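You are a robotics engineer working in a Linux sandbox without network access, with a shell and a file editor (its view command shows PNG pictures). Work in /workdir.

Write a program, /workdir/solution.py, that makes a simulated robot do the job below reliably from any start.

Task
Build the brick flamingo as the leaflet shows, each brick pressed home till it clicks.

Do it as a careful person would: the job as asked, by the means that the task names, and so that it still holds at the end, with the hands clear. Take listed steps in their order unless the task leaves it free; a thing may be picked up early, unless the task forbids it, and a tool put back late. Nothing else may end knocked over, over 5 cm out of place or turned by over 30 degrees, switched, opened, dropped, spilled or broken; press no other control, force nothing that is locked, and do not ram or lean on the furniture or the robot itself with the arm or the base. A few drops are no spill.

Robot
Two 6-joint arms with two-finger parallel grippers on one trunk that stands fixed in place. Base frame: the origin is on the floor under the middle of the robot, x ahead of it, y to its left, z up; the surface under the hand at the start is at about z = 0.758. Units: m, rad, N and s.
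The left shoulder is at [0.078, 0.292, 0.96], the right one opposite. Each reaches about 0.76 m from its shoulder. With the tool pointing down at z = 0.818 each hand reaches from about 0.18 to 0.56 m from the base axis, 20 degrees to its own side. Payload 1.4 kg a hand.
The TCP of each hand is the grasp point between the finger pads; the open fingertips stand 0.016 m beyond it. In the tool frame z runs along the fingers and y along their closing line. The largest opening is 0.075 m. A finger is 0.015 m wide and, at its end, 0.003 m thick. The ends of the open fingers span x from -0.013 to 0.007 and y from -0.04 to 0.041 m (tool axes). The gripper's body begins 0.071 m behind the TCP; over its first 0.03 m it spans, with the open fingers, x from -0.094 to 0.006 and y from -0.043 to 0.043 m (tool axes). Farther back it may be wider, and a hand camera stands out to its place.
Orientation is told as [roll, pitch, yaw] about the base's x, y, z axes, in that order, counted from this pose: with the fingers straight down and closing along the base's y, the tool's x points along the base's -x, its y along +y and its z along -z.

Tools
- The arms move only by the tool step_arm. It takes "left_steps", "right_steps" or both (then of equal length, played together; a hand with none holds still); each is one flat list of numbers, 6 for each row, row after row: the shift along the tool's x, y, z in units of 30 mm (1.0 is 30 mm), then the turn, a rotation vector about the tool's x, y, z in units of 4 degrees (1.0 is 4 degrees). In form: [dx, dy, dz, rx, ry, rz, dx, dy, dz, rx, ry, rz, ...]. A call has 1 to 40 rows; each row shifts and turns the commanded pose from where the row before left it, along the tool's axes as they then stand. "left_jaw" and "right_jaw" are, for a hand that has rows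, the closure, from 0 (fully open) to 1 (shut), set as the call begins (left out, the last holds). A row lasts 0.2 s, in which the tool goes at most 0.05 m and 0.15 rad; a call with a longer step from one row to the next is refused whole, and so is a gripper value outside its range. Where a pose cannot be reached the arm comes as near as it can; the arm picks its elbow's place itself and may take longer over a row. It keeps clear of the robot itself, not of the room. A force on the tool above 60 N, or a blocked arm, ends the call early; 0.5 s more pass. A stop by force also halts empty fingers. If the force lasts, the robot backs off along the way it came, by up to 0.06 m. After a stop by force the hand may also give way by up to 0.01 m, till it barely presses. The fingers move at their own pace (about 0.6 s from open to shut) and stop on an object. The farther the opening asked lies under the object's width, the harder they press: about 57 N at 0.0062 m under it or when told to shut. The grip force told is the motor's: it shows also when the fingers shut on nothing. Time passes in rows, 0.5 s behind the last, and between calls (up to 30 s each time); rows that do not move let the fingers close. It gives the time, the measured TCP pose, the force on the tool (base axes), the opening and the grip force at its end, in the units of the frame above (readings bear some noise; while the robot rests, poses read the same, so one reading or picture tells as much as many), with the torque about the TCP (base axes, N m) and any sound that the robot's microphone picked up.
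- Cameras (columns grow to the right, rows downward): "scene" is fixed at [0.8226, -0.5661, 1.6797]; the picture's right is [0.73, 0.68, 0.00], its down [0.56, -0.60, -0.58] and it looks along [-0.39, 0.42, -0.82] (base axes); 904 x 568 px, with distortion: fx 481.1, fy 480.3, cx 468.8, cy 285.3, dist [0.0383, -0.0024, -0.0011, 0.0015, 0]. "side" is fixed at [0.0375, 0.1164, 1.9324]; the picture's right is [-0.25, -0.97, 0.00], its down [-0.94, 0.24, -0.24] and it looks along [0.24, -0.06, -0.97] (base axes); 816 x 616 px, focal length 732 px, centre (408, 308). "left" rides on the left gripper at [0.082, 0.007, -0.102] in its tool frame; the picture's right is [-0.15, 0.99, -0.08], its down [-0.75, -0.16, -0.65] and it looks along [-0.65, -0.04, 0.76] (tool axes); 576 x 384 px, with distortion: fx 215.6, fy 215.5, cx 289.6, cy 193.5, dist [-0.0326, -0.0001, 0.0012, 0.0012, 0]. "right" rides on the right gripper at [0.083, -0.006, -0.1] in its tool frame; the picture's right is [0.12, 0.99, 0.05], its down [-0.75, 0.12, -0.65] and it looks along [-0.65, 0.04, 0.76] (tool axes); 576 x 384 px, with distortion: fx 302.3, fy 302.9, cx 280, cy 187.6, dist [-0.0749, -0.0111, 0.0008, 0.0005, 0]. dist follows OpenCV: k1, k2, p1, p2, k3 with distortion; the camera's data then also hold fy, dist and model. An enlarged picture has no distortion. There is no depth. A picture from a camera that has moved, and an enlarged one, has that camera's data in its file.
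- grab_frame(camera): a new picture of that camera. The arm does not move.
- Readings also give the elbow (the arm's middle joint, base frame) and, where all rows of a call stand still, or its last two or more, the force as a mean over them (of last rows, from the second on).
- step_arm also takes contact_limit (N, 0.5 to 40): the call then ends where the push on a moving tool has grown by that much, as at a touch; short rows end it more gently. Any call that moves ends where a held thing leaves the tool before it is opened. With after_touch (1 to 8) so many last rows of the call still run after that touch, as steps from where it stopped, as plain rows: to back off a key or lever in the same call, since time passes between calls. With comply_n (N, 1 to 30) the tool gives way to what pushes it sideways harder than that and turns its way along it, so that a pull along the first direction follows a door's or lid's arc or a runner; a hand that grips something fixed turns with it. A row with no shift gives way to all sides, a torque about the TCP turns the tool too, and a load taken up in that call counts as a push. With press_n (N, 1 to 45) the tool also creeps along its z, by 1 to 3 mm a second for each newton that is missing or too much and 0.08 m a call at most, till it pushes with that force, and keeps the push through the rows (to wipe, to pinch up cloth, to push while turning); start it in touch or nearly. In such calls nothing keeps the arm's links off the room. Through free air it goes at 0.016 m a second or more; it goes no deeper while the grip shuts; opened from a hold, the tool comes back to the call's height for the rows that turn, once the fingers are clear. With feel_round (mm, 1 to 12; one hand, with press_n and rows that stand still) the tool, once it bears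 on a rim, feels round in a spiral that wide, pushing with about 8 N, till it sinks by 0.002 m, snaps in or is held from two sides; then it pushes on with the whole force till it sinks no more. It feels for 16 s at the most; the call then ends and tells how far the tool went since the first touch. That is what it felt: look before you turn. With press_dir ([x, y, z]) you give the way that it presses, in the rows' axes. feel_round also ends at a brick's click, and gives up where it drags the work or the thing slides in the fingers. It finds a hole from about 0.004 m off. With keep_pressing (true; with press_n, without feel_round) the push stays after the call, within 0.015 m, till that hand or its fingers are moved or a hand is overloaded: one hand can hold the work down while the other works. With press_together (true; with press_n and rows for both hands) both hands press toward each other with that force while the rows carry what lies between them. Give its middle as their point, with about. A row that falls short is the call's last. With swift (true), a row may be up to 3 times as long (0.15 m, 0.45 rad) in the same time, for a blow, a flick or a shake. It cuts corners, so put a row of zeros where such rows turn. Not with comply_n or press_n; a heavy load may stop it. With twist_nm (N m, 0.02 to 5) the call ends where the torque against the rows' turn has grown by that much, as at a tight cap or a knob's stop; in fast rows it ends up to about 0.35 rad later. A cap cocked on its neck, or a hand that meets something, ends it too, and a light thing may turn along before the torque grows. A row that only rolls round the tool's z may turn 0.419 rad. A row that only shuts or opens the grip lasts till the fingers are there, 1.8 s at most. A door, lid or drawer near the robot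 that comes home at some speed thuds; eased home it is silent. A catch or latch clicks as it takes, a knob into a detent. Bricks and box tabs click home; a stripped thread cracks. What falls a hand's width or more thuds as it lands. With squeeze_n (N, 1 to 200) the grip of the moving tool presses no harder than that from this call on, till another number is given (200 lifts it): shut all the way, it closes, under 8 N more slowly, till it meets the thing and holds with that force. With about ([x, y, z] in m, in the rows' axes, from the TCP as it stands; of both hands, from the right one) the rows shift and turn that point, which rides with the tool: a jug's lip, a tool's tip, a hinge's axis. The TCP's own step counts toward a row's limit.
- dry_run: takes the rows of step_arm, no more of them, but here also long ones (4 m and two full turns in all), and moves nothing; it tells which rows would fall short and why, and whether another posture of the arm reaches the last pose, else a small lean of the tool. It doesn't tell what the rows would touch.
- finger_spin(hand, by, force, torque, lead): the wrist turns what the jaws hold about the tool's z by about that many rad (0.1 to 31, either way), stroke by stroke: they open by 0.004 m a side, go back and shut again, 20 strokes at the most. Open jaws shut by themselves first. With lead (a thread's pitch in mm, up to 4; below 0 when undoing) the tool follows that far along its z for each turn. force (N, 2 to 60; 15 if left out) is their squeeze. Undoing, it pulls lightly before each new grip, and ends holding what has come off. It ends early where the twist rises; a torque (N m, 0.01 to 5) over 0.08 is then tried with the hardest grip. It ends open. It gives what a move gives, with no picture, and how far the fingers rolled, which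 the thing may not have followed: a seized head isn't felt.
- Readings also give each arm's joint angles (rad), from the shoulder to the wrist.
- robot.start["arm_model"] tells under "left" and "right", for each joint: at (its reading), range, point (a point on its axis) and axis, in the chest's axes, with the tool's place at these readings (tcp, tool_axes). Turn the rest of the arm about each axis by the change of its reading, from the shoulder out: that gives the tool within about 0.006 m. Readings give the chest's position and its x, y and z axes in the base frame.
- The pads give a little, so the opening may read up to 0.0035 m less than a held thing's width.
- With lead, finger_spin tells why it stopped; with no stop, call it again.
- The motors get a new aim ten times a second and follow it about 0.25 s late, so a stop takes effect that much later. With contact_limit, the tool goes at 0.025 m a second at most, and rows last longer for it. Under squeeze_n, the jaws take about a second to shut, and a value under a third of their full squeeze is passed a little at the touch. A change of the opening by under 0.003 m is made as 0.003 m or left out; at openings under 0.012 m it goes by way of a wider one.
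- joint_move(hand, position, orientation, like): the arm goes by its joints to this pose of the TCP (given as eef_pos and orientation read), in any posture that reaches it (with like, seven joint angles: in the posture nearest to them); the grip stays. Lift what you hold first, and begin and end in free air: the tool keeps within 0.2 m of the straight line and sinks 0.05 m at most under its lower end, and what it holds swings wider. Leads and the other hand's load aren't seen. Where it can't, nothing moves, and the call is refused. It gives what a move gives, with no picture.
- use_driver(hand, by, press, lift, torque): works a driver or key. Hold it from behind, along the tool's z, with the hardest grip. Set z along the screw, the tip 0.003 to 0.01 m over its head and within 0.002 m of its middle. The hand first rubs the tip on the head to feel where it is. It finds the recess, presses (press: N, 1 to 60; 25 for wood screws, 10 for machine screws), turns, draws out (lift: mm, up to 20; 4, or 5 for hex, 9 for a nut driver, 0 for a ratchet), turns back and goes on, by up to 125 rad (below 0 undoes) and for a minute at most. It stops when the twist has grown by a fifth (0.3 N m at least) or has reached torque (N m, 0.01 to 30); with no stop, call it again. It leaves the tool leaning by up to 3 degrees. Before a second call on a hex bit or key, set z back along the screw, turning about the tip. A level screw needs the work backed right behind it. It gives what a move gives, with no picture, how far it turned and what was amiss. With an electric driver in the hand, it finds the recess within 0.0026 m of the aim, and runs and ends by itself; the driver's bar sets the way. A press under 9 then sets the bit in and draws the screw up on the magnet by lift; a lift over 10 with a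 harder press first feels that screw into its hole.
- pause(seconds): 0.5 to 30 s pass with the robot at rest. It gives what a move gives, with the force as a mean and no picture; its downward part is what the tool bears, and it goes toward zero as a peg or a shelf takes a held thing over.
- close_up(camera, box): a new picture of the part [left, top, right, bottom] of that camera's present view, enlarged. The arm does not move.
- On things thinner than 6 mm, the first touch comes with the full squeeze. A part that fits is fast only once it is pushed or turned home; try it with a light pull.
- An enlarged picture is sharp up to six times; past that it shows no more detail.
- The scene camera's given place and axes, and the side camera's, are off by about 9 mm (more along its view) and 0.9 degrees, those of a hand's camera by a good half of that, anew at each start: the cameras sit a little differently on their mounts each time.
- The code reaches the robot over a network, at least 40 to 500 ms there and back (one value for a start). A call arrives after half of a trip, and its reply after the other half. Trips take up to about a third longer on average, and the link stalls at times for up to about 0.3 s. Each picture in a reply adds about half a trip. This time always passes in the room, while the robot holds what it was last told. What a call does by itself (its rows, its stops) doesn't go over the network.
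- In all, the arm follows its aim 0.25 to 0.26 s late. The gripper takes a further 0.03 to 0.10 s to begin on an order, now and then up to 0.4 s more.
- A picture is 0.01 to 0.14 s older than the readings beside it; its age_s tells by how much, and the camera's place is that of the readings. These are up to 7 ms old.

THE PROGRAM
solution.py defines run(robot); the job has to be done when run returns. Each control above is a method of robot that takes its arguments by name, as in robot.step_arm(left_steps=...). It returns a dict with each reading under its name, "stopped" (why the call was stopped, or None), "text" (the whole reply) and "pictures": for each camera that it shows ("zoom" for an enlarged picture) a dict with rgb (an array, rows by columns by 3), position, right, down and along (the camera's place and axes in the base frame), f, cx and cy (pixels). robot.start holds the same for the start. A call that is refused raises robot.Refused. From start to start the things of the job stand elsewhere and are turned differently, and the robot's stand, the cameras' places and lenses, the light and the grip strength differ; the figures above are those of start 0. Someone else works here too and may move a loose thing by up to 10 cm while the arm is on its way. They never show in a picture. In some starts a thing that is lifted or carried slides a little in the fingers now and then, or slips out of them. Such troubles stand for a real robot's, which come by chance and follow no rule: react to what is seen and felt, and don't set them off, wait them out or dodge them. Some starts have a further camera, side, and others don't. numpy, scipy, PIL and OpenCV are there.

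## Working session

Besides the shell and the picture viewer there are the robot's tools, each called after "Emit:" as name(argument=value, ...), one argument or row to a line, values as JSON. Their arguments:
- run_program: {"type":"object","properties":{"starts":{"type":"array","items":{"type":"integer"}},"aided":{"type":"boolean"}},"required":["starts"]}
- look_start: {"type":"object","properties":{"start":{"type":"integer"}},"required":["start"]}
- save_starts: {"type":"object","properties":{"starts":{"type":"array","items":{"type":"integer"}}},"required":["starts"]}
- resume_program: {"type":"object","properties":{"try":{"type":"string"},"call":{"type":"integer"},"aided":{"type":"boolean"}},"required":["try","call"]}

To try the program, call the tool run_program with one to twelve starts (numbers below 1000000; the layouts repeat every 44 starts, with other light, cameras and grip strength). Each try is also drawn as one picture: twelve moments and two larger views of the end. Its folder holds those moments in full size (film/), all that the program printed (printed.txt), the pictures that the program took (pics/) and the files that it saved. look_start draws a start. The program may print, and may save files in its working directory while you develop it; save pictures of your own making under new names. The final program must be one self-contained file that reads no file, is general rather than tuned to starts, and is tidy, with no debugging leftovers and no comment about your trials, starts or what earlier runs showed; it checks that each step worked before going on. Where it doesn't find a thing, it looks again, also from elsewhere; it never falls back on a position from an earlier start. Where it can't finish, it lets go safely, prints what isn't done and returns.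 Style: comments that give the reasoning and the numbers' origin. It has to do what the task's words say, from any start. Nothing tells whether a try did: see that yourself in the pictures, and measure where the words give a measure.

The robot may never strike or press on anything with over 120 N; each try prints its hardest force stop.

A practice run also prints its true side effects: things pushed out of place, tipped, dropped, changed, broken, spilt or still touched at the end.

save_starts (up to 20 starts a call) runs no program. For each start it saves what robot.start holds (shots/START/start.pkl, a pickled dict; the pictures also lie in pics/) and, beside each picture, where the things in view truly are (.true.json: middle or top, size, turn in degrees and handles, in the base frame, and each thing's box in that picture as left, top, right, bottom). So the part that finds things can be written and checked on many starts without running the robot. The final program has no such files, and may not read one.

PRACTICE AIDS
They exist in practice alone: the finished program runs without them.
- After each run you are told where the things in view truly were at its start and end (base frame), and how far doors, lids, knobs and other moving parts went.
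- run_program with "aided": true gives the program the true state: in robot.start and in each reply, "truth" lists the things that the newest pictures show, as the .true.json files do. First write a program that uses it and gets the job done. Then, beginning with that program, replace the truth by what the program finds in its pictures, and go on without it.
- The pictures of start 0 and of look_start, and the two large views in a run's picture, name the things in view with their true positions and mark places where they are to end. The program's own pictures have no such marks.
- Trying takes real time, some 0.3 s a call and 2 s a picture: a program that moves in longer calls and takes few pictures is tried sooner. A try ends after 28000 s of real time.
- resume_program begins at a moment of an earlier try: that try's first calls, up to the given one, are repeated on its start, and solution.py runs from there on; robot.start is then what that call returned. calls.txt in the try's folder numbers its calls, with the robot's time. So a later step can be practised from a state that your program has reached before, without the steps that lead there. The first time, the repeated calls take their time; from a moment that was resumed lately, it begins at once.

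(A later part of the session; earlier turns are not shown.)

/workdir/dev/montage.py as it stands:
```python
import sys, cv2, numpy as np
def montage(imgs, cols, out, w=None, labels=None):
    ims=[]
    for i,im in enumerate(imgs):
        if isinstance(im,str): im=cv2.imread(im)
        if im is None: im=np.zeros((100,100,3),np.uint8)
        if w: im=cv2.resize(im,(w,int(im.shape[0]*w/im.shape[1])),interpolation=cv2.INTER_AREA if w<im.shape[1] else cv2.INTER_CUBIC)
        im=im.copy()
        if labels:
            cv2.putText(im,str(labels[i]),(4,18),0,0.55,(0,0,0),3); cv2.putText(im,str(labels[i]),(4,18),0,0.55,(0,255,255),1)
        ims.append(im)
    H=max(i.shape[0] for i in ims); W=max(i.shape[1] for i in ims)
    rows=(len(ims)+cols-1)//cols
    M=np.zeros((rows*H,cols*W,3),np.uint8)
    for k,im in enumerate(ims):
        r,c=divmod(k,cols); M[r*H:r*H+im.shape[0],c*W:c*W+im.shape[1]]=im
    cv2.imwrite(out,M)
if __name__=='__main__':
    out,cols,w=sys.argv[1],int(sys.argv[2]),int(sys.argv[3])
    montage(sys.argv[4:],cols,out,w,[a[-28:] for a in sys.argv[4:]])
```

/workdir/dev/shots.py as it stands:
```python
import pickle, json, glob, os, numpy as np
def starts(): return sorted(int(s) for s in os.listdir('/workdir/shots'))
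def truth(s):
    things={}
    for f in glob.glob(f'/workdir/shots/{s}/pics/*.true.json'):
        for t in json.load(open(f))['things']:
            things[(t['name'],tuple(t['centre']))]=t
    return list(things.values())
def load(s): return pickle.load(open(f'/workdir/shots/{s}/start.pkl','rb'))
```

```bash
cd /workdir && head -1 runs/005_start0/printed.txt; grep -E "^t |^\{'stopped" runs/005_start0/printed.txt | cut -c1-170; grep -a "dict_keys" runs/005_start0/printed.txt | cut -c1-300; sed -n 3,24p runs/005_start0/printed.txt | tail -5 | cut -c1-50,900-1200;  ls runs/005_start0/pics | grep png
```

```text
/workdir/runs/005_start0 2 3.13.15 (main, Aug  5 2026, 12:25:43) [GCC 15.3.0]
t 3.2 real 2.15 cmd [ 290. -113.  840.] err [-0.7 -2.1  1.4] [-0.4   0.11  0.11] [-3.8, -3.8, 0.0] [0.597, 0.358, 0.0, 1.974, 0.815, 1.576, 0.595] None
{'stopped': None, 'time_s': 3.2, 'left_eef_pos': [0.2793, 0.1843, 1.0257], 'left_orientation': [0.007, -0.001, -0.005], 'left_wrist_force': [0.3, -0.7, -0.1], 'left_ft_to
t 4.4 real 0.71 cmd [ 290. -113.  840.] err [-1.  -1.8  1.5] [-0.4   0.11  0.17] [-2.4, -2.2, 0.1] [0.599, 0.358, 0.0, 1.974, 0.815, 1.576, 0.595] None
t 5.9 real 0.87 cmd [ 290. -113.  840.] err [-1.  -1.8  1.5] [-0.4   0.11  0.17] [-1.9, -1.6, 0.4] [0.599, 0.358, 0.0, 1.974, 0.815, 1.576, 0.595] None
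t 7.1 real 0.97 cmd [ 291. -113.  840.] err [-0.4 -1.5  1.4] [-0.4   0.11  0.11] [-4.2, -4.0, 0.0] [0.597, 0.363, 0.0, 1.969, 0.815, 1.576, 0.595] None
t 8.2 real 1.12 cmd [ 292. -113.  840.] err [-1.5 -1.6  1.4] [-0.4   0.11  0.11] [-1.3, -2.2, 0.0] [0.597, 0.363, 0.0, 1.969, 0.815, 1.576, 0.595] None
t 9.4 real 0.62 cmd [ 293. -113.  840.] err [-1.6 -0.7  1.4] [-0.29 -0.    0.06] [-2.7, -2.4, 0.8] [0.597, 0.365, 0.0, 1.963, 0.817, 1.576, 0.595] None
t 10.5 real 0.61 cmd [ 294. -113.  840.] err [-1.6 -1.2  1.8] [-0.29 -0.11 -0.  ] [-3.4, -1.1, 0.6] [0.593, 0.365, 0.0, 1.962, 0.817, 1.576, 0.593] None
t 11.7 real 0.60 cmd [ 295. -113.  840.] err [-1.6 -0.8  1.1] [-0.29  0.    0.  ] [-3.5, -1.9, 1.1] [0.593, 0.37, 0.0, 1.958, 0.817, 1.576, 0.593] None
t 12.8 real 0.88 cmd [ 296. -113.  840.] err [-2.6 -0.7  1.2] [-0.29 -0.11 -0.  ] [-3.0, -1.7, -0.5] [0.593, 0.37, 0.0, 1.958, 0.817, 1.576, 0.593] None
t 14.0 real 0.61 cmd [ 295. -113.  840.] err [-1.7 -0.4  1. ] [-0.29 -0.11 -0.  ] [-2.6, -0.7, -0.4] [0.593, 0.37, 0.0, 1.958, 0.815, 1.576, 0.593] None
t 15.1 real 0.60 cmd [ 294. -113.  840.] err [-0.7 -0.3  1.1] [-0.29 -0.11 -0.  ] [-1.9, 0.3, 0.2] [0.593, 0.37, 0.0, 1.958, 0.815, 1.576, 0.593] None
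t 16.3 real 0.60 cmd [ 293. -113.  840.] err [0.4 0.  1.3] [-0.29 -0.11  0.06] [-0.7, -1.2, 1.1] [0.595, 0.37, 0.0, 1.958, 0.815, 1.576, 0.595] None
t 17.4 real 0.61 cmd [ 292. -113.  840.] err [1.3 0.2 1.4] [-0.17 -0.11  0.06] [1.4, 1.0, 0.7] [0.597, 0.37, 0.0, 1.958, 0.815, 1.576, 0.595] None
t 18.6 real 0.83 cmd [ 291. -113.  840.] err [2.3 0.1 1.3] [-0.17 -0.11  0.06] [1.0, 1.1, 0.4] [0.597, 0.37, 0.0, 1.958, 0.815, 1.576, 0.595] None
t 19.8 real 0.62 cmd [ 290. -113.  840.] err [ 1.5 -0.6  0.5] [-0.4   0.11  0.17] [1.2, 0.4, 0.4] [0.599, 0.37, 0.0, 1.962, 0.815, 1.576, 0.595] None
t 20.9 real 0.63 cmd [ 290. -112.  840.] err [ 1.8 -1.2  0.4] [-0.29 -0.    0.23] [2.1, 0.0, 0.7] [0.599, 0.37, 0.0, 1.962, 0.813, 1.576, 0.595] None
t 22.1 real 0.62 cmd [ 290. -111.  840.] err [ 1.7 -2.2  0.4] [-0.29 -0.    0.23] [1.3, 0.6, 0.0] [0.599, 0.37, 0.0, 1.962, 0.813, 1.576, 0.595] None
t 23.2 real 0.63 cmd [ 290. -110.  840.] err [ 1.2 -2.4  0.6] [-0.4   0.11  0.23] [0.0, -1.1, 0.0] [0.6, 0.37, 0.0, 1.962, 0.815, 1.576, 0.597] None
t 24.4 real 0.88 cmd [ 290. -109.  840.] err [ 0.6 -2.4  0.4] [-0.29 -0.    0.17] [-0.8, -1.4, 0.0] [0.604, 0.37, 0.0, 1.962, 0.813, 1.576, 0.6] None
t 25.5 real 0.63 cmd [ 290. -108.  840.] err [ 0.1 -2.7  0.5] [-0.4   0.11  0.23] [-2.7, -2.2, 0.6] [0.607, 0.37, 0.0, 1.962, 0.813, 1.576, 0.604] None
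t 26.7 real 0.63 cmd [ 290. -107.  840.] err [ 0.2 -3.7  0.5] [-0.4   0.11  0.23] [-2.0, -2.0, -0.1] [0.607, 0.37, 0.0, 1.962, 0.813, 1.576, 0.604] None
t 27.8 real 0.64 cmd [ 290. -108.  840.] err [ 0.2 -2.7  0.5] [-0.4   0.11  0.23] [-1.4, -2.8, 0.2] [0.607, 0.37, 0.0, 1.962, 0.813, 1.576, 0.604] None
t 29.0 real 0.65 cmd [ 290. -109.  840.] err [ 0.3 -1.7  0.6] [-0.29 -0.    0.17] [-0.6, -0.7, -0.4] [0.607, 0.37, 0.0, 1.962, 0.813, 1.576, 0.604] None
t 30.1 real 0.88 cmd [ 290. -110.  840.] err [ 0.3 -0.9  0.7] [-0.29 -0.    0.17] [-0.1, 0.1, 1.0] [0.607, 0.37, 0.0, 1.962, 0.813, 1.576, 0.604] None
t 31.3 real 0.66 cmd [ 290. -111.  840.] err [ 0.9 -0.1  0.5] [-0.29 -0.    0.11] [1.6, 0.5, 0.9] [0.604, 0.37, 0.0, 1.962, 0.812, 1.576, 0.602] None
t 32.4 real 0.64 cmd [ 290. -112.  840.] err [0.9 0.6 0.6] [-0.29 -0.    0.11] [0.7, 0.3, 0.1] [0.604, 0.368, 0.0, 1.962, 0.813, 1.576, 0.602] None
t 33.6 real 0.61 cmd [ 290. -113.  840.] err [1.2 1.2 0.3] [-0.29  0.    0.  ] [1.3, 1.3, 0.8] [0.602, 0.37, 0.0, 1.963, 0.812, 1.576, 0.602] None
t 34.7 real 0.62 cmd [ 290. -113.  841.] err [ 1.1  1.2 -0.6] [-0.29  0.    0.  ] [1.0, 1.5, -0.1] [0.602, 0.37, 0.0, 1.962, 0.813, 1.576, 0.602] None
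t 35.9 real 0.90 cmd [ 290. -113.  842.] err [ 0.9  1.2 -1.5] [-0.29  0.    0.  ] [0.8, 1.1, -1.6] [0.602, 0.368, 0.0, 1.962, 0.813, 1.576, 0.602] None
t 37.1 real 0.65 cmd [ 290. -113.  843.] err [ 0.8  1.1 -2.4] [-0.29  0.    0.  ] [1.1, 1.7, -0.4] [0.602, 0.368, 0.0, 1.962, 0.815, 1.576, 0.602] None
t 38.2 real 0.65 cmd [ 290. -113.  844.] err [ 0.7  0.9 -3.3] [-0.4   0.06  0.  ] [1.3, 0.9, -1.3] [0.602, 0.368, 0.0, 1.962, 0.817, 1.576, 0.602] None
t 39.4 real 0.65 cmd [ 290. -113.  845.] err [ 0.   0.4 -4.1] [-0.52  0.29  0.  ] [1.3, 1.9, -2.2] [0.602, 0.368, 0.0, 1.962, 0.819, 1.576, 0.602] None
t 40.5 real 0.65 cmd [ 290. -113.  846.] err [-0.8 -0.5 -4.7] [-0.57  0.52  0.  ] [-0.2, 1.1, -3.1] [0.602, 0.368, 0.0, 1.962, 0.824, 1.576, 0.602] None
t 41.7 real 1.00 cmd [ 290. -113.  845.] err [-0.9 -0.1 -3.9] [-0.57  0.4   0.  ] [1.1, 1.5, -2.0] [0.602, 0.368, 0.0, 1.962, 0.824, 1.576, 0.602] None
t 42.8 real 0.64 cmd [ 290. -113.  844.] err [-0.6 -0.3 -2.9] [-0.57  0.4   0.  ] [1.7, 1.7, -1.0] [0.602, 0.368, 0.0, 1.962, 0.822, 1.576, 0.602] None
t 44.0 real 0.63 cmd [ 290. -113.  843.] err [-0.5 -0.2 -2. ] [-0.57  0.4   0.  ] [1.8, 2.3, -0.1] [0.602, 0.368, 0.0, 1.962, 0.822, 1.576, 0.602] None
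t 45.1 real 0.65 cmd [ 290. -113.  842.] err [-0.3 -0.1 -1.1] [-0.57  0.4   0.  ] [0.3, 1.2, -0.5] [0.602, 0.368, 0.0, 1.962, 0.82, 1.576, 0.602] None
t 46.3 real 0.66 cmd [ 290. -113.  841.] err [ 0.   0.1 -0.4] [-0.52  0.29  0.  ] [0.9, 0.7, 0.7] [0.602, 0.37, 0.0, 1.962, 0.819, 1.576, 0.602] None
t 47.4 real 0.97 cmd [ 290. -113.  840.] err [0.4 0.4 0.2] [-0.4   0.11  0.  ] [1.5, 2.1, 0.4] [0.602, 0.37, 0.0, 1.963, 0.813, 1.576, 0.602] None
t 50.1 real 0.90 cmd [ 290. -113.  840.] err [-0.7 -0.3 -1.8] [-0.52  0.17  0.  ] [1.3, 1.2, -0.1] [0.602, 0.368, 0.0, 1.974, 0.806, 1.576, 0.602] None
t 52.4 real 0.98 cmd [ 290. -113.  840.] err [-0.8 -0.4 -1.7] [-0.52  0.17  0.  ] [0.5, 1.5, -0.4] [0.602, 0.368, 0.0, 1.974, 0.806, 1.576, 0.602] None
{'stopped': None, 'text': 'right hand would fall short: row 6, 7, 8, 9, 10 (row 6: joint 4 at its end (1 is at the shoulder); short by 0.03 m and 0.0 rad; no clear postur
taken dict_keys(['stopped', 'text', 'taken', 'pictures']) 0.6750917434692383
1.90 times; it has an f, cx and cy of its own dict_keys(['stopped', 'text', '1.90 times; it has an f, cx and cy of its own', 'pictures']) 0.6702499389648438
right joints allow a turn about the tool's z of: [
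chest position: [-0.0001, -0.0001, 0.9599]
chest axes: [[1.0, 0.0, 0.0], [0.0, 1.0, 0.0], [0.
{'stopped': None, 'time_s': 3.2, 'left_eef_pos': [
t 4.4 real 0.71 cmd [ 290. -113.  840.] err [-1.  
000_left.png
000_right.png
000_scene.png
000_side.png
048_right.png
049_zoom.png
051_right.png
054_right.png
055_zoom.png
056_zoom.png
059_zoom.png
062_zoom.png
```

```bash
cd /workdir && python3 dev/montage.py view/m1.jpg 3 660 runs/005_start0/pics/{048_right,049_zoom,051_right,054_right,055_zoom,056_zoom,059_zoom,062_zoom}.png
```

```text
(no output)
```

View /workdir/view/m1.jpg

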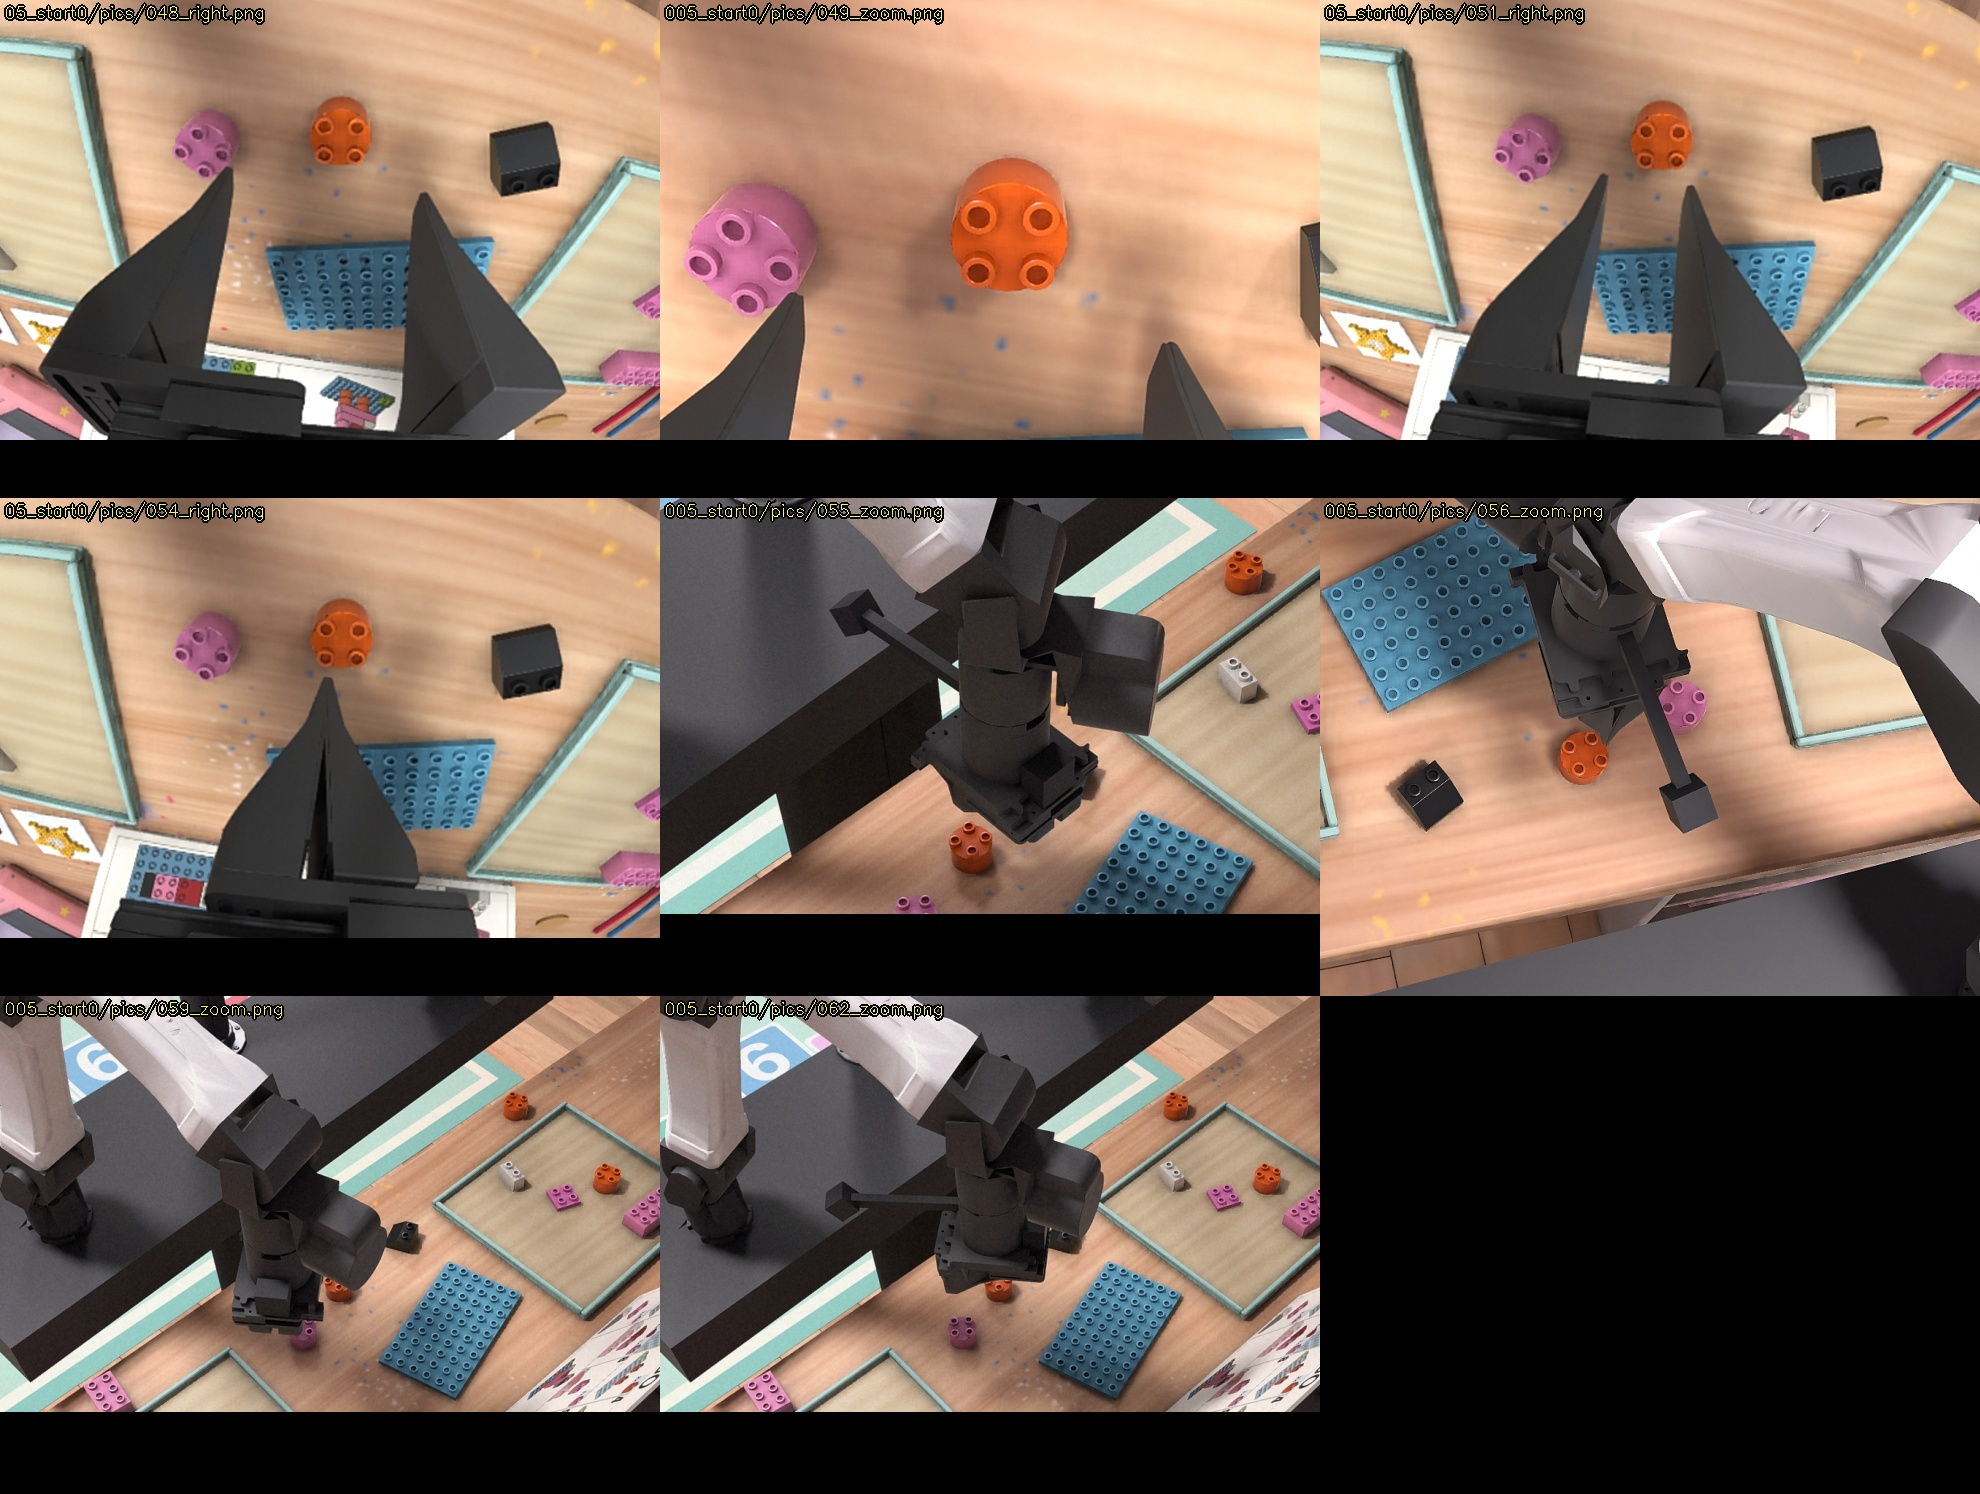

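```bash
cd /workdir && cat > /tmp/a.py <<'EOF'
import sys; sys.path.insert(0,'dev')
from shots import *
from scipy.spatial.transform import Rotation as Rot
np.set_printoptions(precision=4,suppress=True,linewidth=150)
for s in [0,5]:
  d=load(s)
  for h in ['left','right']:
    m=d['arm_model'][h]
    q0=np.array([0,0,0,np.pi/2,np.pi/2,np.pi/2,0])
    T=np.eye(4); print(h)
    for j in range(7):
        if j==2: continue
        a=np.array(m['axis'][j]); p=np.array(m['point'][j])
        print(j,T[:3,:3]@p+T[:3,3],T[:3,:3]@a)
        R=Rot.from_rotvec(a*(q0[j]-m['at'][j])).as_matrix(); M=np.eye(4); M[:3,:3]=R; M[:3,3]=p-R@p; T=T@M
    print('tcp',T[:3,:3]@m['tcp']+T[:3,3],(T[:3,:3]@np.array(m['tool_axes']).T).ravel())
R0=np.diag([-1.,1,-1])
for s in starts()[:12]:
  d=load(s)
  for h in ['left','right']:
    R=Rot.from_euler('xyz',d[h+'_orientation']).as_matrix()@R0; p=d['pictures'][h]
    print(s,h,R.T@(p['position']-d[h+'_eef_pos']),R.T@p['along'],R.T@p['right'],p['f'])
EOF
python3 /tmp/a.py
```

```text
left
0 [ 0.06    0.3    -0.0409] [ 0.  0. -1.]
1 [0.0801 0.3    0.    ] [-0.  1.  0.]
3 [0.08  0.3   0.264] [-0.  1. -0.]
4 [0.325 0.3   0.324] [-0.  1. -0.]
5 [0.3644 0.3    0.25  ] [ 1.  0. -0.]
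6 [0.325  0.3    0.2147] [0.     0.0001 1.    ]
tcp [0.281  0.3    0.0837] [-1.     -0.0001 -0.     -0.0002  1.     -0.0001 -0.     -0.0001 -1.    ]
right
0 [ 0.06   -0.3    -0.0409] [0. 0. 1.]
1 [ 0.08 -0.3   0.  ] [-0.0001  1.      0.    ]
3 [ 0.0799 -0.3     0.264 ] [-0.0001  1.     -0.    ]
4 [ 0.325  -0.2999  0.3241] [-0.0001  1.     -0.    ]
5 [ 0.3645 -0.3     0.25  ] [-1.     -0.0001 -0.    ]
6 [ 0.325  -0.3     0.2147] [ 0.0001  0.0001 -1.    ]
tcp [ 0.281  -0.3     0.0837] [-1.     -0.0001  0.0001 -0.0001  1.      0.0001 -0.0001  0.0001 -1.    ]
left
0 [ 0.06    0.3    -0.0409] [ 0.  0. -1.]
1 [0.08 0.3  0.  ] [-0.0001  1.      0.    ]
3 [0.08  0.3   0.264] [-0.0001  1.     -0.    ]
4 [0.325 0.3   0.324] [-0.0001  1.      0.    ]
5 [0.3646 0.3    0.2499] [1.     0.0001 0.0001]
6 [0.325  0.3    0.2147] [0.     0.0001 1.    ]
tcp [0.281  0.3    0.0837] [-1.     -0.0001 -0.     -0.0001  1.     -0.0001 -0.     -0.0001 -1.    ]
right
0 [ 0.06   -0.3    -0.0409] [0. 0. 1.]
1 [ 0.08 -0.3   0.  ] [0. 1. 0.]
3 [ 0.08  -0.3    0.264] [0. 1. 0.]
4 [ 0.325 -0.3    0.324] [0. 1. 0.]
5 [ 0.3645 -0.3     0.25  ] [-1.  0.  0.]
6 [ 0.325  -0.3     0.2147] [-0.0001  0.0001 -1.    ]
tcp [ 0.281  -0.3     0.0837] [-1.      0.     -0.0001 -0.      1.      0.0001  0.      0.     -1.    ]
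0 left [ 0.0809  0.007  -0.1019] [-0.6483 -0.0408  0.7602] [-0.1505  0.9857 -0.0754] 215.6
0 right [ 0.0818 -0.0064 -0.1001] [-0.648   0.0374  0.7607] [0.1167 0.9919 0.0507] 302.3
1 left [ 0.0805  0.0018 -0.1051] [-0.6007 -0.0886  0.7945] [-0.0886  0.995   0.0442] 187.6
1 right [ 0.0846 -0.0044 -0.1045] [-0.5757  0.0737  0.8143] [0.1422 0.9898 0.011 ] 225.9
2 left [ 0.0807  0.0069 -0.1012] [-0.635  -0.0838  0.768 ] [-0.0829  0.9958  0.0401] 217.4
2 right [ 0.0842 -0.0029 -0.1051] [-0.6273  0.034   0.7779] [ 0.0489  0.9988 -0.0042] 212.0
3 left [ 0.0783  0.0129 -0.105 ] [-0.5998 -0.0337  0.7995] [-0.156   0.9848 -0.0756] 231.3
3 right [ 0.0776 -0.007  -0.1006] [-0.5676  0.0249  0.823 ] [ 0.0405  0.9992 -0.0024] 260.8
4 left [ 0.0799  0.0057 -0.1042] [-0.6037 -0.0788  0.7933] [-0.0914  0.9953  0.0292] 222.5
4 right [ 0.0804 -0.0088 -0.1022] [-0.5587  0.1168  0.8211] [0.213 0.977 0.006] 282.6
5 left [ 0.0845  0.0089 -0.1032] [-0.6534 -0.0345  0.7562] [-0.0038  0.9991  0.0423] 226.4
5 right [ 0.078  -0.003  -0.1028] [-0.5856 -0.0078  0.8105] [0.0335 0.9988 0.0338] 251.0
6 left [ 0.0787  0.0071 -0.1054] [-0.5414 -0.0303  0.8404] [-0.0349  0.9993  0.0135] 246.0
6 right [ 0.0831 -0.0138 -0.1055] [-0.6352  0.0102  0.7723] [0.0467 0.9987 0.0253] 196.4
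7 left [ 0.0803  0.0068 -0.1053] [-0.6109 -0.1203  0.7825] [-0.0705  0.9928  0.0977] 207.0
7 right [ 0.0822 -0.0026 -0.1005] [-0.6206  0.0891  0.779 ] [0.1775 0.9837 0.0289] 200.6
8 left [ 0.075   0.0127 -0.1006] [-0.5651 -0.0539  0.8233] [-0.0359  0.9985  0.0407] 196.1
8 right [ 0.0756 -0.0088 -0.1019] [-0.6369  0.0627  0.7683] [ 0.0953  0.9954 -0.0023] 234.7
9 left [ 0.0868  0.0115 -0.1045] [-0.5693 -0.1262  0.8124] [-0.0637  0.992   0.1094] 215.2
9 right [ 0.0777 -0.0137 -0.1012] [-0.6718  0.0727  0.7372] [0.1716 0.9833 0.0595] 212.7
10 left [ 0.0785  0.0128 -0.1007] [-0.5985  0.0122  0.8011] [-0.0987  0.9912 -0.0887] 188.5
10 right [ 0.0835 -0.0109 -0.1008] [-0.6677  0.0719  0.7409] [0.1693 0.9839 0.0571] 191.8
11 left [ 0.0847  0.0041 -0.1012] [-0.5413 -0.091   0.8358] [-0.1016  0.994   0.0423] 217.9
11 right [ 0.0837 -0.0039 -0.1026] [-0.5875  0.0835  0.8048] [ 0.1188  0.9928 -0.0164] 246.9
```

```bash
cd /workdir && mkdir -p src && cat > src/a_geom.py <<'EOF'
import cv2
import numpy as np
from scipy import ndimage, optimize
from scipy.spatial import ConvexHull
from scipy.spatial.transform import Rotation

MM = 0.001
DEG = np.pi / 180
EX, EY, EZ = np.eye(3)


# ----------------------------------------------------------------------------
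# Rigid frames (4 x 4 matrices)
# ----------------------------------------------------------------------------

def frame(rotation=None, position=(0, 0, 0)):
    T = np.eye(4)
    if rotation is not None:
        T[:3, :3] = rotation
    T[:3, 3] = position
    return T


def shift(x=0.0, y=0.0, z=0.0):
    return frame(position=(x, y, z))


def turn(rotvec):
    return frame(cv2.Rodrigues(np.asarray(rotvec, float))[0])


def rotvec_of(T):
    return Rotation.from_matrix(T[:3, :3]).as_rotvec()


def inv(T):
    return frame(T[:3, :3].T, -T[:3, :3].T @ T[:3, 3])


def apply(T, points):
    return np.asarray(points) @ T[:3, :3].T + T[:3, 3]


def unit(v):
    return v / (np.linalg.norm(v, axis=-1, keepdims=True) + 1e-12)


def norm(v):
    return float(np.linalg.norm(v))


def from_twist(v):
    """Frame from six numbers: a shift and a rotation vector."""
    return frame(turn(v[3:])[:3, :3], v[:3])


def to_twist(T):
    return np.r_[T[:3, 3], rotvec_of(T)]


def yaw_of(T):
    return np.arctan2(T[1, 0], T[0, 0])


def wrap(angle, period=2 * np.pi):
    return (angle + period / 2) % period - period / 2


def blend(A, B, share):
    """The frame that lies this share of the straight way from A to B."""
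    return A @ from_twist(share * to_twist(inv(A) @ B))


# ----------------------------------------------------------------------------
# Arm kinematics
# ----------------------------------------------------------------------------

FINGERS_DOWN = frame(np.diag([-1.0, 1.0, -1.0]))   # the pose that reads [0, 0, 0]


class Kinematics:
    """One arm: swing, shoulder, elbow, wrist pitch, wrist side, roll.

    Angles count from the posture with the upper arm upright, the forearm ahead
    and the fingers down. The lengths are those of robot.start["arm_model"].
    """

    AXES = np.array([EZ, EY, EY, EY, EX, EZ])

    def __init__(self, model, chest):
        used = [0, 1, 3, 4, 5, 6]                    # the third joint is fixed
        zero = np.array([0, 0, 1, 1, 1, 0]) * np.pi / 2
        T, points, limits = frame(position=chest), [], []
        for j, reading, own_axis in zip(used, zero, self.AXES):
            axis, point = np.array(model["axis"][j]), np.array(model["point"][j])
            points.append(apply(T, point))
            sign = np.sign(T[:3, :3] @ axis @ own_axis)
            limits.append(np.sort(sign * (np.array(model["range"][j]) - reading)))
            T = T @ shift(*point) @ turn(axis * (reading - model["at"][j])) @ shift(*-point)
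        self.points, self.limits = np.array(points), np.array(limits)
        self.home = shift(*apply(T, model["tcp"])) @ FINGERS_DOWN
        swing, shoulder, elbow, wrist, side, _ = self.points
        self.base = np.r_[swing[:2], shoulder[2]]
        self.shoulder_out = shoulder[0] - swing[0]
        self.upper, self.fore = norm(elbow - shoulder), norm(wrist - elbow)
        self.fore_angle = np.arctan2(*(wrist - elbow)[[0, 2]])
        self.wrist_drop = wrist[2] - side[2]
        self.wrist_in_tool = apply(inv(self.home), np.r_[wrist[:2], side[2]])

    def links(self, q):
        """How each link has moved from the zero posture."""
        T, out = np.eye(4), []
        for angle, axis, point in zip(q, self.AXES, self.points):
            step = turn(axis * angle)
            step[:3, 3] = point - step[:3, :3] @ point
            T = T @ step
            out.append(T)
        return out

    def forward(self, q):
        return self.links(q)[-1] @ self.home

    def inverse(self, T):
        """Joint angles for one tool frame or a stack of them; NaN out of reach."""
        R = T[..., :3, :3]
        w = T[..., :3, 3] + R @ self.wrist_in_tool - self.base
        swing = np.arctan2(w[..., 1], w[..., 0])
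        c, s = np.cos(swing)[..., None], np.sin(swing)[..., None]
        M = R * [-1, 1, -1]
        ahead, left = c * M[..., 0, :] + s * M[..., 1, :], c * M[..., 1, :] - s * M[..., 0, :]
        pitch = np.arctan2(ahead[..., 2], M[..., 2, 2])
        side = -np.arcsin(np.clip(left[..., 2], -1, 1))
        roll = np.arctan2(left[..., 0], left[..., 1])
        r = np.hypot(w[..., 0], w[..., 1]) - self.shoulder_out + self.wrist_drop * np.sin(pitch)
        z = w[..., 2] + self.wrist_drop * np.cos(pitch)
        cosine = (r * r + z * z - self.upper ** 2 - self.fore ** 2) / (2 * self.upper * self.fore)
        bend = np.arccos(np.where(np.abs(cosine) <= 1, cosine, np.nan))
        shoulder = np.arctan2(r, z) - np.arctan2(self.fore * np.sin(bend),
                                                 self.upper + self.fore * np.cos(bend))
        elbow = bend - self.fore_angle
        return np.stack([swing, shoulder, elbow, pitch - shoulder - elbow, side, roll], -1)
EOF
cat > dev/rig.py <<'EOF'
"""dev helpers: logging proxy and a plain arm driver"""
import sys, pickle, time, numpy as np
sys.path.insert(0,'/workdir/src')
from a_geom import *
np.set_printoptions(precision=2,suppress=True,linewidth=170)
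class Log:
    def __init__(s,robot):
        s.robot=robot; s.start=robot.start; s.Refused=robot.Refused; s.f=open('log.pkl','wb'); s.n=0
        pickle.dump(('start',{},robot.start),s.f)
    def note(s,tag,data): pickle.dump(('note',tag,data),s.f); s.f.flush()
    def __getattr__(s,name):
        def call(**k):
            r=getattr(s.robot,name)(**k); s.n+=1
            pickle.dump((name,k,r),s.f); s.f.flush(); return r
        return call
def read_log(d):
    out=[]
    with open(f'/workdir/runs/{d}/log.pkl','rb') as f:
        while True:
            try: out.append(pickle.load(f))
            except EOFError: return out
def pose(r,h): return frame(Rotation.from_euler('xyz',r[h+'_orientation']).as_matrix(),r[h+'_eef_pos'])@FINGERS_DOWN
class Plain:
    def __init__(s,robot,h):
        s.robot=robot; s.h=h
        st=robot.start
        am=st.get('arm_model') or pickle.load(open('/workdir/shots/0/start.pkl','rb'))['arm_model']
        s.kin=Kinematics(am[h],[0,0,.96]); s.C=pose(st,h); s.M=s.C.copy(); s.r=st
    def send(s,path,jaw=None,**k):
        rows=[]; p=s.C
        for T in path:
            v=to_twist(inv(p)@T); p=T; rows+=list(v[:3]/.03)+list(v[3:]/(4*DEG))
        k[s.h+'_steps']=[float(x) for x in rows]
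        if jaw is not None: k[s.h+'_jaw']=jaw
        s.r=s.robot.step_arm(**k); s.C=p.copy(); s.M=pose(s.r,s.h); return s.r
    def line(s,T,step=.035,ang=.12):
        v=to_twist(inv(s.C)@T); n=int(max(1,np.ceil(norm(v[:3])/step),np.ceil(norm(v[3:])/ang)))
        return [blend(s.C,T,(i+1)/n) for i in range(n)]
    def go(s,T,step=.035,**k): return s.send(s.line(T,step),**k)
    def err(s,T=None):
        T=s.C if T is None else T
        return np.r_[(s.M[:3,3]-T[:3,3])/MM, rotvec_of(s.M@inv(T))/DEG]
def tool(x,y,z,yaw=0,pitch=0,roll=0): return shift(x,y,z)@turn(EZ*yaw*DEG)@turn(EY*pitch*DEG)@turn(EX*roll*DEG)@FINGERS_DOWN
def project(p,X):
    d=np.asarray(X)-p['position']; z=d@p['along']
    return np.stack([p['cx']+p['f']*(d@p['right'])/z,p['cy']+p['f']*(d@p['down'])/z],-1)
EOF
cat > solution.py <<'EOF'
import sys; sys.path.insert(0,'/workdir/dev')
from rig import *
def run(robot):
    robot=Log(robot)
    L,R=Plain(robot,'left'),Plain(robot,'right')
    pl=np.array([t for t in robot.start['truth'] if 'base' in t['name']][0]['centre'])
    rng=np.random.default_rng(0)
    for A,sg in((L,1),(R,-1)):
        home=A.C.copy(); n=0
        while n<14:
            yaw=-sg*rng.uniform(0,115); pitch=rng.uniform(-30,10); roll=rng.uniform(-15,15)
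            T=tool(0,0,0,yaw,pitch,roll)
            d=T[:3,:3]@unit(np.array([-.3,0,1])); dist=rng.uniform(.2,.3)
            T[:3,3]=pl-d*dist-T[:3,:3]@[.082,0,-.1]
            q=A.kin.inverse(np.array(A.line(T)))
            if np.isnan(q).any() or (q<A.kin.limits[:,0]+.05).any() or (q>A.kin.limits[:,1]-.05).any() or q[:,2].min()<-1.1 or T[2,3]<.82 or T[0,3]>pl[0]+.01: continue
            A.go(T); n+=1
            print(A.h,A.err(),(A.kin.inverse(A.M)-q[-1])*1000)
            robot.close_up(camera=A.h,box=[120,0,456,224])
        # dither tests
        T=tool(pl[0]-.04,pl[1]+sg*.06,.84,-sg*80,-10)
        A.go(T)
        for amp,dec,rep in[(.02,.7,1),(.02,.7,1),(.02,.85,1),(.02,.85,1),(.015,.7,2),(.015,.7,2)]:
            T=shift(*rng.uniform(-.006,.006,3))@T
            q=A.kin.inverse(T); path=[]; a=amp; k=1
            while a>.002:
                path+=[A.kin.forward(q+k*a*np.array([1,1,-1,1,1,1]))]*rep; k=-k; a*=dec
            A.send(path+[T]); print('dither',amp,dec,rep,len(path),A.err(),(A.kin.inverse(A.M)-q)*1000,A.r[A.h+'_wrist_force'])
            robot.close_up(camera=A.h,box=[120,0,456,224])
        # ramp in joint space
        for a in [.03,.015,0,-.015,-.03,-.025,-.02,-.015,-.01,-.005,0,.015,.03,0]:
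            qq=q+a*np.array([1,1,-1,1,1,1]); A.send([A.kin.forward(qq)]*2); print('ramp',a,(A.kin.inverse(A.M)-qq)*1000,A.r[A.h+'_wrist_force'])
            robot.close_up(camera=A.h,box=[120,0,456,224])
        A.go(home)
    # look at the right fingers with the left camera
    L.go(tool(.33,.06,.90,-90,-35),jaw=0)
    for yaw,jaw in((0,1),(90,.58),(90,1)):
        R.go(tool(.33,-.10,.84,yaw),jaw=jaw)
        p=robot.grab_frame(camera='left')['pictures']['left']
        u=project(p,apply(R.M,[0,0,-.03]))
        robot.close_up(camera='left',box=[int(u[0]-90),int(u[1]-60),int(u[0]+90),int(u[1]+60)])
    R.go(tool(.3,-.3,.95,0),jaw=0)
EOF
```

```text
(no output)
```

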